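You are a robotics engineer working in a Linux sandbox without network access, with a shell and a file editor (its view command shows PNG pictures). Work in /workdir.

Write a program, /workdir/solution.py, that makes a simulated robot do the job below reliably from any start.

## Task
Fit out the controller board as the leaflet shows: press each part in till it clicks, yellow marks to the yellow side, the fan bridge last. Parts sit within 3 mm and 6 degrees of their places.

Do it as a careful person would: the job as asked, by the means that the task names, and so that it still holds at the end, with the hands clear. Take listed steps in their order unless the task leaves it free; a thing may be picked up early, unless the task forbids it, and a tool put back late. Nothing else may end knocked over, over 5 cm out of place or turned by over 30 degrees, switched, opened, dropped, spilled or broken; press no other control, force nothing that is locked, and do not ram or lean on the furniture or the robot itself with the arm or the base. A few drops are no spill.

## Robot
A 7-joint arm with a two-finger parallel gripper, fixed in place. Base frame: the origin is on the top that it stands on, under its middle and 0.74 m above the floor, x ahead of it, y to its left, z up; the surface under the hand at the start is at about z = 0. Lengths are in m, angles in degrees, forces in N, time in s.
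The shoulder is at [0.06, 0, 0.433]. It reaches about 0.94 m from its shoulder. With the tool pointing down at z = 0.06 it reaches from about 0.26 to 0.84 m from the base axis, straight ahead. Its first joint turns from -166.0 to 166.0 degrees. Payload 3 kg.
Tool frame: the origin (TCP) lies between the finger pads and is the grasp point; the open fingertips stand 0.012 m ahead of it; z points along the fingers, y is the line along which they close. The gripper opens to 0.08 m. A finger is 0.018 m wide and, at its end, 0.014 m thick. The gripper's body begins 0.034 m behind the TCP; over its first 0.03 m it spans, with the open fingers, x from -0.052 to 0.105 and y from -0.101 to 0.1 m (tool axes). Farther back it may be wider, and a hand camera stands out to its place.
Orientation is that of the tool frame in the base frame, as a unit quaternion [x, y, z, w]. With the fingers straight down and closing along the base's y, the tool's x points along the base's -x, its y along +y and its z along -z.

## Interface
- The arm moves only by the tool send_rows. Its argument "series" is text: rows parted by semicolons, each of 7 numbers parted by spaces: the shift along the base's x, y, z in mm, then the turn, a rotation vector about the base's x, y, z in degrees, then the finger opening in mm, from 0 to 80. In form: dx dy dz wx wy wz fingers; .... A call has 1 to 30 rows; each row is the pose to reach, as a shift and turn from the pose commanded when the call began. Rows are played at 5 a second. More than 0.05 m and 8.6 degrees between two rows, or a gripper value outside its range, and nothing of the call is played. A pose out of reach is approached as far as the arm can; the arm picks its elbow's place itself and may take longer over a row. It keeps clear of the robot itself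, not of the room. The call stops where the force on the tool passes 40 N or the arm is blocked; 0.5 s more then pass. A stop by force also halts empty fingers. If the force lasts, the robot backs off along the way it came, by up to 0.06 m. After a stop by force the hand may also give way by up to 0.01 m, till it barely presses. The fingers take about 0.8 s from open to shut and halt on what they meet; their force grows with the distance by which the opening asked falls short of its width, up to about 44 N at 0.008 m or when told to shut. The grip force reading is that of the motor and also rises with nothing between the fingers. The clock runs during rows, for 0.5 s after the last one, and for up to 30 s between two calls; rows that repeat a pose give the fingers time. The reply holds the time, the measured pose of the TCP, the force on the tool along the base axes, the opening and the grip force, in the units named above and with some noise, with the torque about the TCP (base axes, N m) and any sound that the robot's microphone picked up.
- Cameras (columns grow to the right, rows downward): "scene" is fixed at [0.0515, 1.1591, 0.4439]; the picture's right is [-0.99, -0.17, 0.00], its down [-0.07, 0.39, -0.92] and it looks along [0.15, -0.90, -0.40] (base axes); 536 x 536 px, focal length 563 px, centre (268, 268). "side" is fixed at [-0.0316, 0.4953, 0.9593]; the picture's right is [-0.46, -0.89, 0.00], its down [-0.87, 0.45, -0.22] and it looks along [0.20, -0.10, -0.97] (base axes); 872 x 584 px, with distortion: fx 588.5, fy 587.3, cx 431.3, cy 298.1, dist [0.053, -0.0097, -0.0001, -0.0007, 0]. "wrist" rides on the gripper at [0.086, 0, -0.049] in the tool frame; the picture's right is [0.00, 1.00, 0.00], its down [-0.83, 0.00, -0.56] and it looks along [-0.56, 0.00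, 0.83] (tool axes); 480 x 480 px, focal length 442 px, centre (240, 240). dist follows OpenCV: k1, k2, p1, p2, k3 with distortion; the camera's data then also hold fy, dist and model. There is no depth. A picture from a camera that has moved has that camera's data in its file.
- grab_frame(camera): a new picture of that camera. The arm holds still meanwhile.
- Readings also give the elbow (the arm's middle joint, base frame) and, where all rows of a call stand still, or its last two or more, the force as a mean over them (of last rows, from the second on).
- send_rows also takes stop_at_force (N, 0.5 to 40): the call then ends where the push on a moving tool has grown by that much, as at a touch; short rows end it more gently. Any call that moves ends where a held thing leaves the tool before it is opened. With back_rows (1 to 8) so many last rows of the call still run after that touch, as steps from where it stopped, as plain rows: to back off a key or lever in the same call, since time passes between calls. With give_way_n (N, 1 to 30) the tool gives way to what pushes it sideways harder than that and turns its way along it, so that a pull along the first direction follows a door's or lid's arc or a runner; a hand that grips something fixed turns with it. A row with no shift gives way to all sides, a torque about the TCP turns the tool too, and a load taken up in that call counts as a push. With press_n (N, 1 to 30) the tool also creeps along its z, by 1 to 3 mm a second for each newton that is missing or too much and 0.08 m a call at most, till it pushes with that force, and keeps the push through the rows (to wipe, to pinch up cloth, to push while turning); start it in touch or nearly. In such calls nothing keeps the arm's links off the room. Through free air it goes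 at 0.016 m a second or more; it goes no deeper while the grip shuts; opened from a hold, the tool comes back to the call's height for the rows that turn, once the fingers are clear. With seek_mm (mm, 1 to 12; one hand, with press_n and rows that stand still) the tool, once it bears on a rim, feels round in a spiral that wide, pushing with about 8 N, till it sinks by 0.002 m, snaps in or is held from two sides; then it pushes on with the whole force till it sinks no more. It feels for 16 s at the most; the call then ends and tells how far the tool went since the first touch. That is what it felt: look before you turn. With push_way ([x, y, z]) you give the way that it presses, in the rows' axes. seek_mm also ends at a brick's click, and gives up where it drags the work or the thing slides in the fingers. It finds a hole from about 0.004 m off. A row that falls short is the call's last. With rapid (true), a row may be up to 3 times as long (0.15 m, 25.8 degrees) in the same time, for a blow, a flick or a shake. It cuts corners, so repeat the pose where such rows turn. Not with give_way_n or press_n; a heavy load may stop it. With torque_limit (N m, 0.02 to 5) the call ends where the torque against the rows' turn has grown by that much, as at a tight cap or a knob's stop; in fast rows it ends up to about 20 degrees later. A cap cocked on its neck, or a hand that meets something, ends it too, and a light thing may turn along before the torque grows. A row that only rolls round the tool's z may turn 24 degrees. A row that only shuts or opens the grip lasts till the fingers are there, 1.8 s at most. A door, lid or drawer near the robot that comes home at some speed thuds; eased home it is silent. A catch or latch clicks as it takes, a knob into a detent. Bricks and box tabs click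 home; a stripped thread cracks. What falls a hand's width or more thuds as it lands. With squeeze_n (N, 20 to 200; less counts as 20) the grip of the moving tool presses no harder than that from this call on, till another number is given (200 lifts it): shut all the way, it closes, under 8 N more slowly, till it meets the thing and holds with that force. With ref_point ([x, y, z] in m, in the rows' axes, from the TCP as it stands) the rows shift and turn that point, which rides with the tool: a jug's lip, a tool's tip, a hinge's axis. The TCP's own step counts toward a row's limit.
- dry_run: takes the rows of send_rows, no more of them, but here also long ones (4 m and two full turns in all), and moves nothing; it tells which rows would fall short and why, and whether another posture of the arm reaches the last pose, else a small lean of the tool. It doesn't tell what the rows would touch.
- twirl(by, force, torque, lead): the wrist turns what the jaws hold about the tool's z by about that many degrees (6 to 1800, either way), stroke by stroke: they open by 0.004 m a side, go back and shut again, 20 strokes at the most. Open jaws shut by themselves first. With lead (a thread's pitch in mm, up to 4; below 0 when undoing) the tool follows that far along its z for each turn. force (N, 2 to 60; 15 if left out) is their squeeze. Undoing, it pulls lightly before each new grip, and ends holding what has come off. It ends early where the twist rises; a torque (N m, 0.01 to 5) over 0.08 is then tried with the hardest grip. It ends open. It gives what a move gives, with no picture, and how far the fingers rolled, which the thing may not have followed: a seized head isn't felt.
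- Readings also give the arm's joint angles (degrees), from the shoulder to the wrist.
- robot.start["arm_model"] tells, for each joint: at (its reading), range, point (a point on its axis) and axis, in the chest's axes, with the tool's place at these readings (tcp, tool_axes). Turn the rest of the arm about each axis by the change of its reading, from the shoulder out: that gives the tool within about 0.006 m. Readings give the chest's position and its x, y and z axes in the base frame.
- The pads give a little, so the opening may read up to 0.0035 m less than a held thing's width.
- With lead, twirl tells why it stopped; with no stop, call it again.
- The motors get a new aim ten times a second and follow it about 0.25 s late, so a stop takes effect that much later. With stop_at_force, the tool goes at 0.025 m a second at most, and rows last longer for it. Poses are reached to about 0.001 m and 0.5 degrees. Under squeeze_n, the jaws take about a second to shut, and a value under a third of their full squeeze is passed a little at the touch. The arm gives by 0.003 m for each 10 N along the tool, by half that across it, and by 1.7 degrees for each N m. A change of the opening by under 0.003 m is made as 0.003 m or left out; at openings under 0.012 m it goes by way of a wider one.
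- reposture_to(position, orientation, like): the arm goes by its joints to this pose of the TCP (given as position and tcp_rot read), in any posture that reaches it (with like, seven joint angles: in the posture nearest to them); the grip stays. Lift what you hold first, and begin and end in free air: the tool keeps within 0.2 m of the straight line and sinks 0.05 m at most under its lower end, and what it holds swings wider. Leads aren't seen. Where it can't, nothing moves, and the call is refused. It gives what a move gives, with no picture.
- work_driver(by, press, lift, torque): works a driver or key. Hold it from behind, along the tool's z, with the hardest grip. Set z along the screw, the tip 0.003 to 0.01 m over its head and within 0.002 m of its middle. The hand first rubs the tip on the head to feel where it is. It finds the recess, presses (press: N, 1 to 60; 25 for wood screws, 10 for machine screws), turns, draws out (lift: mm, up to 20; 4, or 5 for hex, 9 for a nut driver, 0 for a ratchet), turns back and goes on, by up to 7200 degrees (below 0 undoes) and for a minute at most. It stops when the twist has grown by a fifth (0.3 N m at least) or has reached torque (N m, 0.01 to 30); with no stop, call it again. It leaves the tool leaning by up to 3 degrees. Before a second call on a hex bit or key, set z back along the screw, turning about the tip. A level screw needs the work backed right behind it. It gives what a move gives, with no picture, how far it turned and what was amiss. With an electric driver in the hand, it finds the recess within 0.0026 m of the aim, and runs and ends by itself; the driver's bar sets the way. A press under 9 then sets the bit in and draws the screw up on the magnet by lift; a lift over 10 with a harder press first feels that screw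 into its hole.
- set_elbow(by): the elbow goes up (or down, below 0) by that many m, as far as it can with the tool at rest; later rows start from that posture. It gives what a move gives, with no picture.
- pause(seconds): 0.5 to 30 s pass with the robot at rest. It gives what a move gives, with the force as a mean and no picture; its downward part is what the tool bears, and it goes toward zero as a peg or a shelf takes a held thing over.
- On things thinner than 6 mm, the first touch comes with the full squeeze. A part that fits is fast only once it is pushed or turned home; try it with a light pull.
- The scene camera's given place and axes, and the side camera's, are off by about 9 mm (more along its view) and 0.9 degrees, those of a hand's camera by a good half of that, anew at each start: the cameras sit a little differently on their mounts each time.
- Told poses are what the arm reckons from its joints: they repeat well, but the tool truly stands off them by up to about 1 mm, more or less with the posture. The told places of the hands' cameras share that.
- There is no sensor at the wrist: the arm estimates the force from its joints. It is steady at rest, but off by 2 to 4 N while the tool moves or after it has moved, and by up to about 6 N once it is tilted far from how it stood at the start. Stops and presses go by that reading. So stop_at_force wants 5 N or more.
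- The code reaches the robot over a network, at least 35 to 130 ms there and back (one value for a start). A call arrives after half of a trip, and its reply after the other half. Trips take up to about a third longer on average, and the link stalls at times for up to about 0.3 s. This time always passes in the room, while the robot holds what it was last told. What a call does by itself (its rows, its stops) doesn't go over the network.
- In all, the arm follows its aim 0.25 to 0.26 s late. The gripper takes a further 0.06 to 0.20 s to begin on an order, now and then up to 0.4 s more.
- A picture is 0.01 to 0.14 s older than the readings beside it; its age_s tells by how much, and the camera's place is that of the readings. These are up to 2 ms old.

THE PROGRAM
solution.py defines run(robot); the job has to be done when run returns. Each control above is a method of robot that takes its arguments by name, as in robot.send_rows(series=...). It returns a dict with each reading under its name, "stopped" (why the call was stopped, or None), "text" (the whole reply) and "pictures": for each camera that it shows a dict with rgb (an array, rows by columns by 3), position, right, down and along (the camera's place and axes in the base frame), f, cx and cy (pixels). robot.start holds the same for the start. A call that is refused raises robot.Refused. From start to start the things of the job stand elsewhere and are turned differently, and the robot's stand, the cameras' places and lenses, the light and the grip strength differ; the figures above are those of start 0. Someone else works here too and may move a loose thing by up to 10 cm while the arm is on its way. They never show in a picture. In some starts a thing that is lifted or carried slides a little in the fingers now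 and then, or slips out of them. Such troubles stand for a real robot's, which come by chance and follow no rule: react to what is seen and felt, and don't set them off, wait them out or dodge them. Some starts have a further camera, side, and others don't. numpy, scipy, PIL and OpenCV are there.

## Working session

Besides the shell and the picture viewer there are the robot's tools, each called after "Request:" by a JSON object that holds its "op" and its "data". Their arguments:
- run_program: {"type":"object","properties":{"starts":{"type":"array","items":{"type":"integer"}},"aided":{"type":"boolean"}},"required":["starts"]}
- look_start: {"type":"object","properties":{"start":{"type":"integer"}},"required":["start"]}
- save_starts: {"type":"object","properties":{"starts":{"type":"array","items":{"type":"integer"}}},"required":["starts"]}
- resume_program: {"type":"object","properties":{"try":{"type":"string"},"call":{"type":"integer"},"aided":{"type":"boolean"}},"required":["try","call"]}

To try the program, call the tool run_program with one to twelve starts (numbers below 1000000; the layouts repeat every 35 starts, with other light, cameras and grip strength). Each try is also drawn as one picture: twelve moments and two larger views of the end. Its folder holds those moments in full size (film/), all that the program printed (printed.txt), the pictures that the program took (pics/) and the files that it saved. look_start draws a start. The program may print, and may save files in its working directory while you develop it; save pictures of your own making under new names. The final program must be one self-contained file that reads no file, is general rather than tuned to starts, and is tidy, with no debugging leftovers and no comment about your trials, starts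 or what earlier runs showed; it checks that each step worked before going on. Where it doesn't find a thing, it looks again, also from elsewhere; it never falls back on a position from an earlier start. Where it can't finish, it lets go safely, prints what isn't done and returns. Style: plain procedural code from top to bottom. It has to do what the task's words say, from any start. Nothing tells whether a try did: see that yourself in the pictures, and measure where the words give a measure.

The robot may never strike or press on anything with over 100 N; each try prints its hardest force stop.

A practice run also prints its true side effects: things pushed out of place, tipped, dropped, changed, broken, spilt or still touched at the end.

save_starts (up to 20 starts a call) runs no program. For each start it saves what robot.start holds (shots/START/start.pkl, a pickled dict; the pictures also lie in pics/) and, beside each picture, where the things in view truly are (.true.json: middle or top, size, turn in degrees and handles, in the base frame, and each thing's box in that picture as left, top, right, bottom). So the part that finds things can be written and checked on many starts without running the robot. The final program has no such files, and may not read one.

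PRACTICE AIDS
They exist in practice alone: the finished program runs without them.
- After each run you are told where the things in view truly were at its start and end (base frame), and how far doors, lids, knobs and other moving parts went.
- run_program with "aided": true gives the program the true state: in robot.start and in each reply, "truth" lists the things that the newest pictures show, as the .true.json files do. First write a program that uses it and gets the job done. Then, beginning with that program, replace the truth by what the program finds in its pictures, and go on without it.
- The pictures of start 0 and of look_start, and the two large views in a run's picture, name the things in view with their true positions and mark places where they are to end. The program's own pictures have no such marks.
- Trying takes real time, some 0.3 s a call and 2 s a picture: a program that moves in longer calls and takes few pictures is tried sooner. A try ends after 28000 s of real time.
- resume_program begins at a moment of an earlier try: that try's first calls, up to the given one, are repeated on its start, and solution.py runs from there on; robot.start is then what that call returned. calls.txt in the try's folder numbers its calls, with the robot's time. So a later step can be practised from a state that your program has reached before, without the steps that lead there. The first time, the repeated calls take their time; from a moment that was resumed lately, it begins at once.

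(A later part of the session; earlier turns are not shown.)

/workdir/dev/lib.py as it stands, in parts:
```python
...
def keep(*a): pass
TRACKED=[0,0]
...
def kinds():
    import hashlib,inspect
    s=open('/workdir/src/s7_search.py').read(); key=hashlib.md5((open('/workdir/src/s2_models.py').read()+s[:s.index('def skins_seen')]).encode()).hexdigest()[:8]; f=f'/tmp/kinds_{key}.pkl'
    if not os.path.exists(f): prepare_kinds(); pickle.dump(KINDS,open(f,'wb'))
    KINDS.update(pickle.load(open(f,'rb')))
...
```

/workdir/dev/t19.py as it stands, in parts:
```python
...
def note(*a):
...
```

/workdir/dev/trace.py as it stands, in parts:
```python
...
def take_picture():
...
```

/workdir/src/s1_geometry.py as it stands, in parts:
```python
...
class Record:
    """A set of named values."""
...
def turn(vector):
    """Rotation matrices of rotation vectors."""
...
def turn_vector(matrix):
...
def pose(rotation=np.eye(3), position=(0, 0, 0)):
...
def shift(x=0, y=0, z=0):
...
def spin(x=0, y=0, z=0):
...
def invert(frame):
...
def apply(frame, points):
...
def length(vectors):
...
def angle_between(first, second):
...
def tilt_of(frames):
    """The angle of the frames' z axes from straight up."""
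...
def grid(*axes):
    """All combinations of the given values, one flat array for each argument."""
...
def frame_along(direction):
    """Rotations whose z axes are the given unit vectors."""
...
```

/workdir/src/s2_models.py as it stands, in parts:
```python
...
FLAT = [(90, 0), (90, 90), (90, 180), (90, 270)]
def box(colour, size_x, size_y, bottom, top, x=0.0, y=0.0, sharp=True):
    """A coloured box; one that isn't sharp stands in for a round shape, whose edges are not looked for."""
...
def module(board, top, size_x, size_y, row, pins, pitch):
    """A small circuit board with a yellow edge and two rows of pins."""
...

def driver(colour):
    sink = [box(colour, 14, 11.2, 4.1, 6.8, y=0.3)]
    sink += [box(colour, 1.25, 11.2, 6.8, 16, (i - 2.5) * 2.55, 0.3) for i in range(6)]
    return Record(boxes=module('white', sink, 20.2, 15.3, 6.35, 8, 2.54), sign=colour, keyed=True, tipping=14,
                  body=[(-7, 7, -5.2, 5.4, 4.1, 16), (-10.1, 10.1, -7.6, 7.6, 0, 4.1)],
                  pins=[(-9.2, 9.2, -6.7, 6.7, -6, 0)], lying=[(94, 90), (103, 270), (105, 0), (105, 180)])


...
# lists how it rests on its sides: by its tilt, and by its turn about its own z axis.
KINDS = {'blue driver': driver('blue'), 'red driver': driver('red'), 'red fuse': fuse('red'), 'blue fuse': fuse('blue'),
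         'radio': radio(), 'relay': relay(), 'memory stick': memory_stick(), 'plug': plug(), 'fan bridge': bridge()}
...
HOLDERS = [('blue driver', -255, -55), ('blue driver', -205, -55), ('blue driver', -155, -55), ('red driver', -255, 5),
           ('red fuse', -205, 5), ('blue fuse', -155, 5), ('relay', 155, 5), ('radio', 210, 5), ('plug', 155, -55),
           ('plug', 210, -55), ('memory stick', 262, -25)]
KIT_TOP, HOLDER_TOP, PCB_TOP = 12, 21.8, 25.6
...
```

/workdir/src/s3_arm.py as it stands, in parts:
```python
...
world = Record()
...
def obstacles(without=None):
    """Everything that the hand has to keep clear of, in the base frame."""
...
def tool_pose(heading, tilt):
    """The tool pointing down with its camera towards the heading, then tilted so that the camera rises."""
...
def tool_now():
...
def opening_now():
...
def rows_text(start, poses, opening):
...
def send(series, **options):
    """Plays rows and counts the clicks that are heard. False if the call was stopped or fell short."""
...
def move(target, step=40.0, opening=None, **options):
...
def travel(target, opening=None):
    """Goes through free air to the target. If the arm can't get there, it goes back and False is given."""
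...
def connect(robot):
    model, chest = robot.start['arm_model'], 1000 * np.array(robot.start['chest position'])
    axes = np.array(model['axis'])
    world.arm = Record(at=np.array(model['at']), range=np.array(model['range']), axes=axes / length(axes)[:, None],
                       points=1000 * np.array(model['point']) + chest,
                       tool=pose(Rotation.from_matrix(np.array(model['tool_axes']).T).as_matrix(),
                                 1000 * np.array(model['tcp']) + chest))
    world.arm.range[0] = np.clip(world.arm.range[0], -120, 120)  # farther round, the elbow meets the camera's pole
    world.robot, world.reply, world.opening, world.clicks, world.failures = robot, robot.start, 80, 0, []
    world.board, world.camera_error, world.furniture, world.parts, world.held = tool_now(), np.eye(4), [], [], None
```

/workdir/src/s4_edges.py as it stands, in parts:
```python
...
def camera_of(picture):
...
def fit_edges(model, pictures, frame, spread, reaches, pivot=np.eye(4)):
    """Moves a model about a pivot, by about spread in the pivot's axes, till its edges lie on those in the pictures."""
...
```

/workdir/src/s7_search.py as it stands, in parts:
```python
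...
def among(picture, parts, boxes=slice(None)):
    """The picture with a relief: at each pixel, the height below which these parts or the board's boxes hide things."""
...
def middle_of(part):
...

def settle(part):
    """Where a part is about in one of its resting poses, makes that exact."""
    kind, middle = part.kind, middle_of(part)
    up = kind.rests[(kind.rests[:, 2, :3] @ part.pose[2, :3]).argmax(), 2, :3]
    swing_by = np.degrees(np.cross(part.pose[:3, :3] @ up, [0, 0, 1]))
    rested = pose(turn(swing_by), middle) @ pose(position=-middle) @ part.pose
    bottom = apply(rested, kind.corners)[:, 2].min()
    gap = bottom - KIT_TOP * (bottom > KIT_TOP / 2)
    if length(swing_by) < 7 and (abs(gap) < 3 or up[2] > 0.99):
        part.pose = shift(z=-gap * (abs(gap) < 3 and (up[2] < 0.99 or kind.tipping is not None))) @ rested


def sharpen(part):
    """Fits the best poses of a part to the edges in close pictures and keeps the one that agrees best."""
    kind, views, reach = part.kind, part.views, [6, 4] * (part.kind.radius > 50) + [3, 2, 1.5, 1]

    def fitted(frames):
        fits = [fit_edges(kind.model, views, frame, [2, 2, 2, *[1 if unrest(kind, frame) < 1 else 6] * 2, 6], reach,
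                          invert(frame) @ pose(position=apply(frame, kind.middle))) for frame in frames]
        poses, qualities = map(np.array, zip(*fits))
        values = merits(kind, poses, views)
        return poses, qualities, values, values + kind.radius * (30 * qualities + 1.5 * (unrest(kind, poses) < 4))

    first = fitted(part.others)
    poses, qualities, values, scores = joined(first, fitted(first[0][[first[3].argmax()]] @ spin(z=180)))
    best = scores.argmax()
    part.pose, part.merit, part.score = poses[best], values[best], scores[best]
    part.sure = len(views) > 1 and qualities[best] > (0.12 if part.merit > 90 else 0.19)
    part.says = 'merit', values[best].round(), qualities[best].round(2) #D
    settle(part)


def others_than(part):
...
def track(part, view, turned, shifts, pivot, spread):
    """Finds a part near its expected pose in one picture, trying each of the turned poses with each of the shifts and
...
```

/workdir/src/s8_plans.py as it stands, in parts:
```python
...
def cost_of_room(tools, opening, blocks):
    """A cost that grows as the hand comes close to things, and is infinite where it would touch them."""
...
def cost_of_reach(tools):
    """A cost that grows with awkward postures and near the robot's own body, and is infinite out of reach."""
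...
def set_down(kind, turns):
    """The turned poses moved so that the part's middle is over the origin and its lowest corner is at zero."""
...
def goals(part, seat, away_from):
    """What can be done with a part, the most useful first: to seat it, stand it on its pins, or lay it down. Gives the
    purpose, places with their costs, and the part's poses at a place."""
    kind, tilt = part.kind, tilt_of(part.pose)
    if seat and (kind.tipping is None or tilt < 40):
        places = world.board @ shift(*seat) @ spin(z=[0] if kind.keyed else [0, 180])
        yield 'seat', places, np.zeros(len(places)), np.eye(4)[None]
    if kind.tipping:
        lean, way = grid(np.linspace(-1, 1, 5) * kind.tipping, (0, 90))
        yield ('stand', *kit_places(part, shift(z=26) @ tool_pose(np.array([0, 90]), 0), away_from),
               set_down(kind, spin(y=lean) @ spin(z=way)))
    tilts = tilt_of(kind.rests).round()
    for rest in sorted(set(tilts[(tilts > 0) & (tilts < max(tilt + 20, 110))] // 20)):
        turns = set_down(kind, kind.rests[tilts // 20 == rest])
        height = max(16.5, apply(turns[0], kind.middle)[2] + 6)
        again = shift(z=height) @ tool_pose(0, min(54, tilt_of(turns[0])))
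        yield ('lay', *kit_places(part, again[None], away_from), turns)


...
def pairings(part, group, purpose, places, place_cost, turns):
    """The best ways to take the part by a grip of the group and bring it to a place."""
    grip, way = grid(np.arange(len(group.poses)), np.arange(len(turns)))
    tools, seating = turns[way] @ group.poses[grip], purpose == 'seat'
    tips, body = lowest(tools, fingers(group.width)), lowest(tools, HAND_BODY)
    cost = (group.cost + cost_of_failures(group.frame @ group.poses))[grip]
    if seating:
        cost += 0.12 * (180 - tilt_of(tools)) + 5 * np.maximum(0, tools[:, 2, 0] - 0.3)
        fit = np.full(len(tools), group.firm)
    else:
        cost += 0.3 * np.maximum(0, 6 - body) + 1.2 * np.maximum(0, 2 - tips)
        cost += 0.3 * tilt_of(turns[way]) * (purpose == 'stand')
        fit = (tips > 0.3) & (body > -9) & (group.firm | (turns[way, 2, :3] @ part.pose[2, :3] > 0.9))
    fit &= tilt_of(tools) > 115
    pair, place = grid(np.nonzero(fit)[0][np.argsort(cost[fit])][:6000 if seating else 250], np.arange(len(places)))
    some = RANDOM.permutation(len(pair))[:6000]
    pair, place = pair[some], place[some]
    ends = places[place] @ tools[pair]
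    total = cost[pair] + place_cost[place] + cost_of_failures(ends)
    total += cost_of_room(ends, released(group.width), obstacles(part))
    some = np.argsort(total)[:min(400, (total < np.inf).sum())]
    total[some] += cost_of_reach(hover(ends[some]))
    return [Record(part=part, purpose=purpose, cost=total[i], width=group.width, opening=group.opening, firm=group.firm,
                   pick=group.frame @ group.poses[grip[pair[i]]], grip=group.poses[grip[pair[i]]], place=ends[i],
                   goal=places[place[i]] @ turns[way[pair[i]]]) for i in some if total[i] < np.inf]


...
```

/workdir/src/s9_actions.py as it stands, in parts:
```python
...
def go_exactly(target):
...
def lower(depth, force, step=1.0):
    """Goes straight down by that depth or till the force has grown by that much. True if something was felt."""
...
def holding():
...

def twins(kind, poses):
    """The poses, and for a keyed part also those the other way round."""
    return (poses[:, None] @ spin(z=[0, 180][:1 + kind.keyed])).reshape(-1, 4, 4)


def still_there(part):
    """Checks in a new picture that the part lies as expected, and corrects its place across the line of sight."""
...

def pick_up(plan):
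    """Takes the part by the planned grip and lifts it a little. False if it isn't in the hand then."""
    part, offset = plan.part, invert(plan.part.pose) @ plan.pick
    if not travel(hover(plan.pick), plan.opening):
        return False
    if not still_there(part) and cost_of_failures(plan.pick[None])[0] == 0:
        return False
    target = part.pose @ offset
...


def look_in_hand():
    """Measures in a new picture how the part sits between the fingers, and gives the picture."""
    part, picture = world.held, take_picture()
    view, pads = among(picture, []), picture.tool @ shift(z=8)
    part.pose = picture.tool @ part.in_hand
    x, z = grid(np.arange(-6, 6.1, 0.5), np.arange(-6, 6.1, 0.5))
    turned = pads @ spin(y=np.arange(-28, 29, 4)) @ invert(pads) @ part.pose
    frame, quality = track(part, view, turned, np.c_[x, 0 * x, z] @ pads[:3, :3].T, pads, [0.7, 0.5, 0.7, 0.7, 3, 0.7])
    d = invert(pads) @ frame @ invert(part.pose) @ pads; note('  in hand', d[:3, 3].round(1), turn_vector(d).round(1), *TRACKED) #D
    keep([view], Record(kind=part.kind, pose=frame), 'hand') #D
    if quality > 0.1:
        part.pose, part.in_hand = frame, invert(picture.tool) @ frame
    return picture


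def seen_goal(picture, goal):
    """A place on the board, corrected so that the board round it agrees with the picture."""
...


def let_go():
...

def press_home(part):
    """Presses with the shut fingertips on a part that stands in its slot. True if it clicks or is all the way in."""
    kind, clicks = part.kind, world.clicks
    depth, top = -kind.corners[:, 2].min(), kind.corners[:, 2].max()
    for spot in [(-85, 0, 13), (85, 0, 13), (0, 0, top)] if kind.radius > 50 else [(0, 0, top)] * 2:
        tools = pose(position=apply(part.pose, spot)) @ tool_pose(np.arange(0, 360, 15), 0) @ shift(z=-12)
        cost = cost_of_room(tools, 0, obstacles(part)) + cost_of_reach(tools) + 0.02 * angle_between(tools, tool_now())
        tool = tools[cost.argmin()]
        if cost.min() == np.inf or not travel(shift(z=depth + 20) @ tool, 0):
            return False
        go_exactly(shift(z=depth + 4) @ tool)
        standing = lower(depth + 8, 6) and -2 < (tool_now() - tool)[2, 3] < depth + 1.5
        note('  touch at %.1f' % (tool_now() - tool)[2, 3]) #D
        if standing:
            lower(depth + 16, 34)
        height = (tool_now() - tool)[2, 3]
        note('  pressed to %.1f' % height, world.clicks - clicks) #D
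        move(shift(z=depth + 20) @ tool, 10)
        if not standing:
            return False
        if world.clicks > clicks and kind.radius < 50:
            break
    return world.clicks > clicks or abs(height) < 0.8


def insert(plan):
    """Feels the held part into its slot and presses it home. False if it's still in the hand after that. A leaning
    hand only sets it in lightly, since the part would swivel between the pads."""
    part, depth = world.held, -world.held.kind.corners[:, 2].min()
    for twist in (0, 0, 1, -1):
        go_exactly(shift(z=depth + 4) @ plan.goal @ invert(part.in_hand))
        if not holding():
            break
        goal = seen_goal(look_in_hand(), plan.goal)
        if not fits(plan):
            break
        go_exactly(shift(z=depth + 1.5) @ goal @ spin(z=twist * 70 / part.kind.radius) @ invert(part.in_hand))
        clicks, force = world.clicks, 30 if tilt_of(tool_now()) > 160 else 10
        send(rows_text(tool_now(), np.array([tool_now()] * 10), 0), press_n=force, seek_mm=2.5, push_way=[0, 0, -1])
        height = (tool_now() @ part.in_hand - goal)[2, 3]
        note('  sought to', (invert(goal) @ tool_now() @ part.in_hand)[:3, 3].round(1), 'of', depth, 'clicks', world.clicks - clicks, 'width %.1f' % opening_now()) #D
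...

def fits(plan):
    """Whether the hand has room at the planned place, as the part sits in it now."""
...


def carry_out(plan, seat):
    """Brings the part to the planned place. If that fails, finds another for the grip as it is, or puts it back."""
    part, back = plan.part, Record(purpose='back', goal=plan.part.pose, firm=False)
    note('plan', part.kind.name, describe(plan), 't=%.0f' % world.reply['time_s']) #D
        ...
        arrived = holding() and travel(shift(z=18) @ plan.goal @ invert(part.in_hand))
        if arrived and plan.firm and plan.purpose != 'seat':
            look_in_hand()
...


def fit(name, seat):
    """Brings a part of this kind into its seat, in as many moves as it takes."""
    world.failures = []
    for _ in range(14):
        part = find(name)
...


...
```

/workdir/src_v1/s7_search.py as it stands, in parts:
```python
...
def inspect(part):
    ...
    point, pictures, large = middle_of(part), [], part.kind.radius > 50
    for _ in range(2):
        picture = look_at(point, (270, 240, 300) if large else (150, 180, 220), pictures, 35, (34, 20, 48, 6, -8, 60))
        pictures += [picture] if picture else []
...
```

```bash
cd /workdir; python - <<'E'
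s=open('src/s2_models.py').read()
old=s[s.index('def driver('):s.index('KINDS = {')]
new='''def new_kind(boxes, sign, body, pins, keyed=False, tipping=None, slim=False, lying=FLAT):
    """A kind of part. Sign is the colour that it is found by; body and pins are its bulk. Tipping is the lean from
    which it still settles on its pins, if it can stand on them. A slim part can go into its socket with the hand
    leaning. Lying lists how it rests on its sides: by its tilt, and by its turn about its own z axis."""
    return Record(boxes=boxes, sign=sign, body=body, pins=pins, keyed=keyed, tipping=tipping, slim=slim, lying=lying)


def driver(colour):
    sink = [box(colour, 14, 11.2, 4.1, 6.8, y=0.3)]
    sink += [box(colour, 1.25, 11.2, 6.8, 16, (i - 2.5) * 2.55, 0.3) for i in range(6)]
    return new_kind(module('white', sink, 20.2, 15.3, 6.35, 8, 2.54), colour,
                    [(-7, 7, -5.2, 5.4, 4.1, 16), (-10.1, 10.1, -7.6, 7.6, 0, 4.1)], [(-9.2, 9.2, -6.7, 6.7, -6, 0)],
                    keyed=True, tipping=14, lying=[(94, 90), (103, 270), (105, 0), (105, 180)])


def fuse(colour):
    boxes = [box(colour, 18.8, 4.7, 0, 10.8), box(colour, 19, 5.4, 10.8, 12.7)]
    boxes += [box('metal', 5.2, 0.6, -6.6, 0, x) for x in (-4.65, 4.65)]
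    return new_kind(boxes, colour, [(-9.5, 9.5, -2.5, 2.5, 0, 12.7)], [(-7.3, 7.3, -0.3, 0.3, -6.6, 0)], slim=True)


def relay():
    boxes = [box('slate', 22.8, 15.5, 0, 21.9)]
    boxes += [box('gold', 4.9, 0.6, -7.2, 0, x, y) for x in (-4.8, 4.8) for y in (-4.5, 4.5)]
    return new_kind(boxes, 'slate', [(-11.5, 11.5, -7.8, 7.8, 0, 22)], [(-7.3, 7.3, -4.8, 4.8, -7.2, 0)], tipping=4)


def radio():
    return new_kind(module('navy', [box('metal', 19.6, 15.5, 4.1, 9.8, y=1)], 24.8, 21.8, 9.5, 10, 2.2), 'yellow',
                    [(-9.8, 9.8, -6.8, 8.8, 4.1, 9.8), (-12.4, 12.4, -10.9, 10.9, 0, 4.1)],
                    [(-10.2, 10.2, -9.8, 9.8, -6, 0)], keyed=True, tipping=20)


def plug():
    boxes = [box('green', 20.6, 13.1, 0, 13.9), box('green', 17.7, 5.7, -6.8, 0),
             box('yellow', 20, 2.7, 13.5, 14.2, y=-5.25)]
    for x in (-7.6, -2.5, 2.5, 7.6):
        boxes += [box('white', 3.2, 3.2, 13.8, 14, x, 0.8, False), box('black', 3.2, 0.1, 3.4, 6.6, x, -6.55, False)]
    return new_kind(boxes, 'green', [(-10.3, 10.3, -6.5, 6.5, 0, 14)], [(-8.9, 8.9, -2.9, 2.9, -6.8, 0)],
                    keyed=True, tipping=4)


def memory_stick():
    boxes = [box('purple', 16.3, 7.6, 0, 26.7), box('metal', 12, 4.5, -8, 0),
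             box('yellow', 12, 2.7, 17.1, 27.1, y=-2.75)]
    return new_kind(boxes, 'purple', [(-8.4, 8.4, -4, 4, 0, 27)], [(-6, 6, -2.3, 2.3, -8, 0)],
                    keyed=True, tipping=0.5, slim=True)


def bridge():
    boxes = [box('black', 39.8, 39.8, 13, 23.5), box('orange', 41, 41, 9.2, 12.9, sharp=False)]
    for side in (-1, 1):
        boxes += [box('orange', 79, 17.9, 9.2, 13, side * 59.5), box('orange', 12, 12, 0, 9.2, side * 92, sharp=False),
                  box('orange', 5, 5, -8, 0, side * 92, sharp=False)]
    body = [(-20, 20, -20, 20, 13, 23.5), (-99, 99, -9, 9, 9, 13), (-13, 13, -23, 23, 9, 13), (-19, 19, -19, 19, 9, 13),
            (-99, -85, -7, 7, 0, 9), (85, 99, -7, 7, 0, 9)]
    return new_kind(boxes, 'orange', body, [(-95, -89, -3, 3, -8, 0), (89, 95, -3, 3, -8, 0)], slim=True,
                    lying=[(50, 90), (50, 270), (106, 90), (106, 270)])


'''
s=s.replace(old,new)
open('src/s2_models.py','w').write(s)

s=open('src/s7_search.py').read()
old=s[s.index('def settle('):s.index('def sharpen(')]
new='''def settle(part):
    """Where a part is about in one of its resting poses, on the table, on the kit or in a holder, makes that exact."""
    kind, middle = part.kind, middle_of(part)
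    up = kind.rests[(kind.rests[:, 2, :3] @ part.pose[2, :3]).argmax(), 2, :3]
    swing_by = np.degrees(np.cross(part.pose[:3, :3] @ up, [0, 0, 1]))
    rested = pose(turn(swing_by), middle) @ pose(position=-middle) @ part.pose
    bottom, upright = apply(rested, kind.corners)[:, 2].min(), up[2] > 0.99
    holders = apply(world.board, [(x, y, HOLDER_TOP) for _, x, y in HOLDERS] + [(-185, 94, HOLDER_TOP)])
    held = upright and length(holders - rested[:3, 3]).min() < 5
    gap = rested[2, 3] - HOLDER_TOP if held else bottom - KIT_TOP * (bottom > KIT_TOP / 2)
    if length(swing_by) < 7 and (abs(gap) < 3 or upright):
        part.pose = shift(z=-gap * (abs(gap) < 3)) @ rested


'''
s=s.replace(old,new)
open('src/s7_search.py','w').write(s)

s=open('src/s8_plans.py').read()
s=s.replace("if seat and (kind.tipping is None or tilt < 40):","if seat and (kind.slim or tilt < 40):")
s=s.replace("""        cost += 0.3 * tilt_of(turns[way]) * (purpose == 'stand')
        fit = (tips > 0.3) & (body > -9) & (group.firm | (turns[way, 2, :3] @ part.pose[2, :3] > 0.9))
""","""        same_side = turns[way, 2, :3] @ part.pose[2, :3] > 0.9
        cost += 0.3 * tilt_of(turns[way]) if purpose == 'stand' else 8 * world.laid * same_side
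        fit = (tips > 0.3) & (body > -9) & (group.firm | same_side)
""")
s=s.replace("""    for rest in sorted(set(tilts[(tilts > 0) & (tilts < max(tilt + 20, 110))] // 20)):
        turns = set_down(kind, kind.rests[tilts // 20 == rest])
""","""    for rest in sorted(set(tilts[(tilts > 0) & (tilts < max(tilt + 20, 110))] // 30)):
        turns = set_down(kind, kind.rests[tilts // 30 == rest])
""")
open('src/s8_plans.py','w').write(s)

s=open('src/s3_arm.py').read()
s=s.replace("world.robot, world.reply, world.opening, world.clicks, world.failures = robot, robot.start, 80, 0, []","world.robot, world.reply, world.opening, world.clicks = robot, robot.start, 80, 0\n    world.failures, world.laid = [], 0")
open('src/s3_arm.py','w').write(s)

s=open('src/s9_actions.py').read()
old=s[s.index('def twins('):s.index('def pick_up(')]
new='''def still_there(part, either_way):
    """Checks in a new picture that the part lies as expected, and corrects its place across the line of sight. Unless
    it may lie either way round, its yellow mark is checked too."""
    view, middle = among(take_picture(), others_than(part)), middle_of(part)
    sight = middle - camera_of(view)[:3, 3]
    pivot = pose(frame_along(sight / length(sight)), middle)
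    x, y = grid(np.arange(-5, 5.1, 0.5), np.arange(-5, 5.1, 0.5))
    frame, quality = track(part, view, part.pose @ spin(z=[0] if either_way else [0, 180]), np.c_[x, y] @ pivot[:3, :2].T,
                           pivot, [1, 1, 0.2, *np.array([1, 1, 2]) * min(1, 30 / part.kind.radius)])
    moved = apply(frame, part.kind.middle) - middle
    note('  check moved', moved.round(1), angle_between(frame, part.pose).round(), *TRACKED) #D
    keep([view], Record(kind=part.kind, pose=frame), 'check') #D
    if quality < 0.08 or length(moved) > 3 or angle_between(frame, part.pose) > 12:
        return False
    part.pose = pose(position=moved) @ part.pose
    return True


'''
s=s.replace(old,new)
s=s.replace("""    if not still_there(part) and cost_of_failures""","""    either_way = plan.purpose != 'seat' or not part.kind.keyed
    if not still_there(part, either_way) and cost_of_failures""")
old=s[s.index('def look_in_hand('):s.index('def seen_goal(')]
new='''def look_in_hand():
    """Measures in a new picture how the part sits between the fingers, and gives the picture."""
    part, picture = world.held, take_picture()
    view, pads = among(picture, []), invert(part.in_hand) @ shift(z=8)
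    part.pose = picture.tool @ part.in_hand
    frame, quality = fit_edges(part.kind.model, [view], part.pose, [0.3, 0.4, 0.3, 0.5, 1, 0.5], [4, 3, 2, 1.5, 1], pads)
    d = invert(pads) @ invert(part.pose) @ frame @ pads; note('  in hand', d[:3, 3].round(1), turn_vector(d).round(1), 'q %.2f' % quality) #D
    keep([view], Record(kind=part.kind, pose=frame), 'hand') #D
    if quality > 0.1:
        part.pose, part.in_hand = frame, invert(picture.tool) @ frame
    return picture


'''
s=s.replace(old,new)
old=s[s.index('def press_home('):s.index('def fits(')]
new='''def press_home(part):
    """Presses with the shut fingertips on a part that stands in its slot. True if it clicks or is all the way in."""
    kind, clicks = part.kind, world.clicks
    depth, top = -kind.corners[:, 2].min(), kind.corners[:, 2].max()
    for spot in [(0, 0, top)] * 2:
        tools = pose(position=apply(part.pose, spot)) @ tool_pose(np.arange(0, 360, 15), 0) @ shift(z=-12)
        cost = cost_of_room(tools, 0, obstacles(part)) + cost_of_reach(tools) + 0.02 * angle_between(tools, tool_now())
        tool = tools[cost.argmin()]
        if cost.min() == np.inf or not travel(shift(z=depth + 20) @ tool, 0):
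            return False
        go_exactly(shift(z=depth + 4) @ tool)
        standing = lower(depth + 8, 6) and -2 < (tool_now() - tool)[2, 3] < depth + 1.5
        note('  touch at %.1f' % (tool_now() - tool)[2, 3]) #D
        if standing:
            lower(depth + 16, 34)
        height = (tool_now() - tool)[2, 3]
        note('  pressed to %.1f' % height, world.clicks - clicks) #D
        move(shift(z=depth + 20) @ tool, 10)
        if not standing or world.clicks > clicks:
            return standing
    return abs(height) < 1.5


def height_over(goal):
    return (tool_now() @ world.held.in_hand - goal)[2, 3]


def feel_in(goal, depth):
    """Feels for the slot with the held part, and presses it in as far as the grip allows. A fuse that is held by its
    ends would fold over if it were rubbed about or pressed, so it's only dipped in, here and there."""
    part = world.held
    if 'fuse' in part.kind.name and (opening_now() > 10 or tilt_of(tool_now()) < 160):
        for across in (0, 1.5, -1.5, 3, -3):
            go_exactly(shift(z=depth + 1.5) @ goal @ shift(y=across) @ invert(part.in_hand))
            lower(6, 6, 0.6)
            note('  dipped %.1f to %.1f' % (across, height_over(goal))) #D
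            if height_over(goal) < depth - 1.5:
                return
            move(shift(z=3) @ tool_now())
    else:
        go_exactly(shift(z=depth + 1.5) @ goal @ invert(part.in_hand))
        send(rows_text(tool_now(), np.array([tool_now()] * 10), 0), press_n=30, seek_mm=2.5, push_way=[0, 0, -1])


def insert(plan):
    """Brings the held part into its slot and presses it home. False if it's still in the hand after that."""
    part, depth = world.held, -world.held.kind.corners[:, 2].min()
    for twist in (0, 1, -1):
        go_exactly(shift(z=depth + 4) @ plan.goal @ invert(part.in_hand))
        if not holding():
            break
        goal, clicks = seen_goal(look_in_hand(), plan.goal), world.clicks
        if not fits(plan):
            break
        feel_in(goal @ spin(z=twist * 50 / part.kind.radius), depth)
        note('  sought to', (invert(goal) @ tool_now() @ part.in_hand)[:3, 3].round(1), 'of', depth, 'clicks', world.clicks - clicks, 'width %.1f' % opening_now()) #D
        if holding() and (world.clicks > clicks or height_over(goal) < depth - 1.5):
            let_go()
            part.pose = goal
            part.sure = part.seated = world.clicks > clicks or press_home(part)
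            return True
        move(shift(z=max(4, depth + 4 - height_over(goal))) @ tool_now())
    return False


'''
s=s.replace(old,new)
s=s.replace("    for spot in [(0, 0, top)] * 2:\n        tools = pose(position=apply(part.pose, spot))","    for _ in range(2):\n        tools = pose(position=apply(part.pose, (0, 0, top)))")
s=s.replace("if arrived and plan.firm and plan.purpose != 'seat':","if arrived and plan.purpose == 'stand':")
s=s.replace("    world.failures = []\n    for _ in range(14):","    world.failures, world.laid = [], 0\n    for _ in range(14):")
s=s.replace("""            carry_out(plan, seat)
            if part.seated:""","""            carry_out(plan, seat)
            world.laid = (world.laid + 1) * (plan.purpose == 'lay')
            if part.seated:""")
open('src/s9_actions.py','w').write(s)
E
dev/build.sh; cd dev;  export OMP_NUM_THREADS=1 OPENBLAS_NUM_THREADS=1; python t13.py 025_start0 131 "memory stick";  python t13.py 025_start0 104 "memory stick"; python t13.py 025_start13 161 "memory stick"; python t13.py 025_start13 130 "memory stick"; python t13.py 025_start2 136 "blue fuse"; python t13.py 025_start2 142 "blue fuse"
```

```text
1824 solution.py
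leaflet [ 10.   213.75] [ 0.  -0.   0.5] cloth 47
memory stick (236.8 81.4 20.3) tilt 90 -> stand w8 o18 c5.9 pick -36 place +54 at (222.0 94.0 20.0) tilt 0 3.5s
leaflet [ 10.   213.75] [ 0.  -0.   0.5] cloth 47
memory stick (261.5 56.4 20.3) tilt 90 -> stand w8 o18 c6.0 pick -33 place +57 at (234.0 94.0 20.0) tilt 0 3.5s
leaflet [ 80.39 196.27] [-0.  -0.   5.5] cloth 47
memory stick (260.5 91.4 20.4) tilt 90 -> stand w8 o18 c5.8 pick -39 place +51 at (258.0 94.0 20.0) tilt 0 4.0s
leaflet [ 80.39 196.27] [-0.  -0.   5.5] cloth 47
memory stick (260.4 92.3 20.4) tilt 90 -> stand w8 o18 c5.8 pick -33 place +57 at (270.0 70.0 20.0) tilt 0 4.3s
leaflet [-20.14 197.36] [-0.  0. -3.] cloth 46
blue fuse (-27.6 16.0 23.8) tilt 50 -> None 6.5s
   in the way None
leaflet [-20.14 197.36] [-0.  0. -3.] cloth 46
blue fuse (-150.0 -97.9 14.6) tilt 90 -> lay w19 o29 c9.0 pick +0 place +0 at (-150.0 -82.9 14.5) tilt 90 3.5s
```

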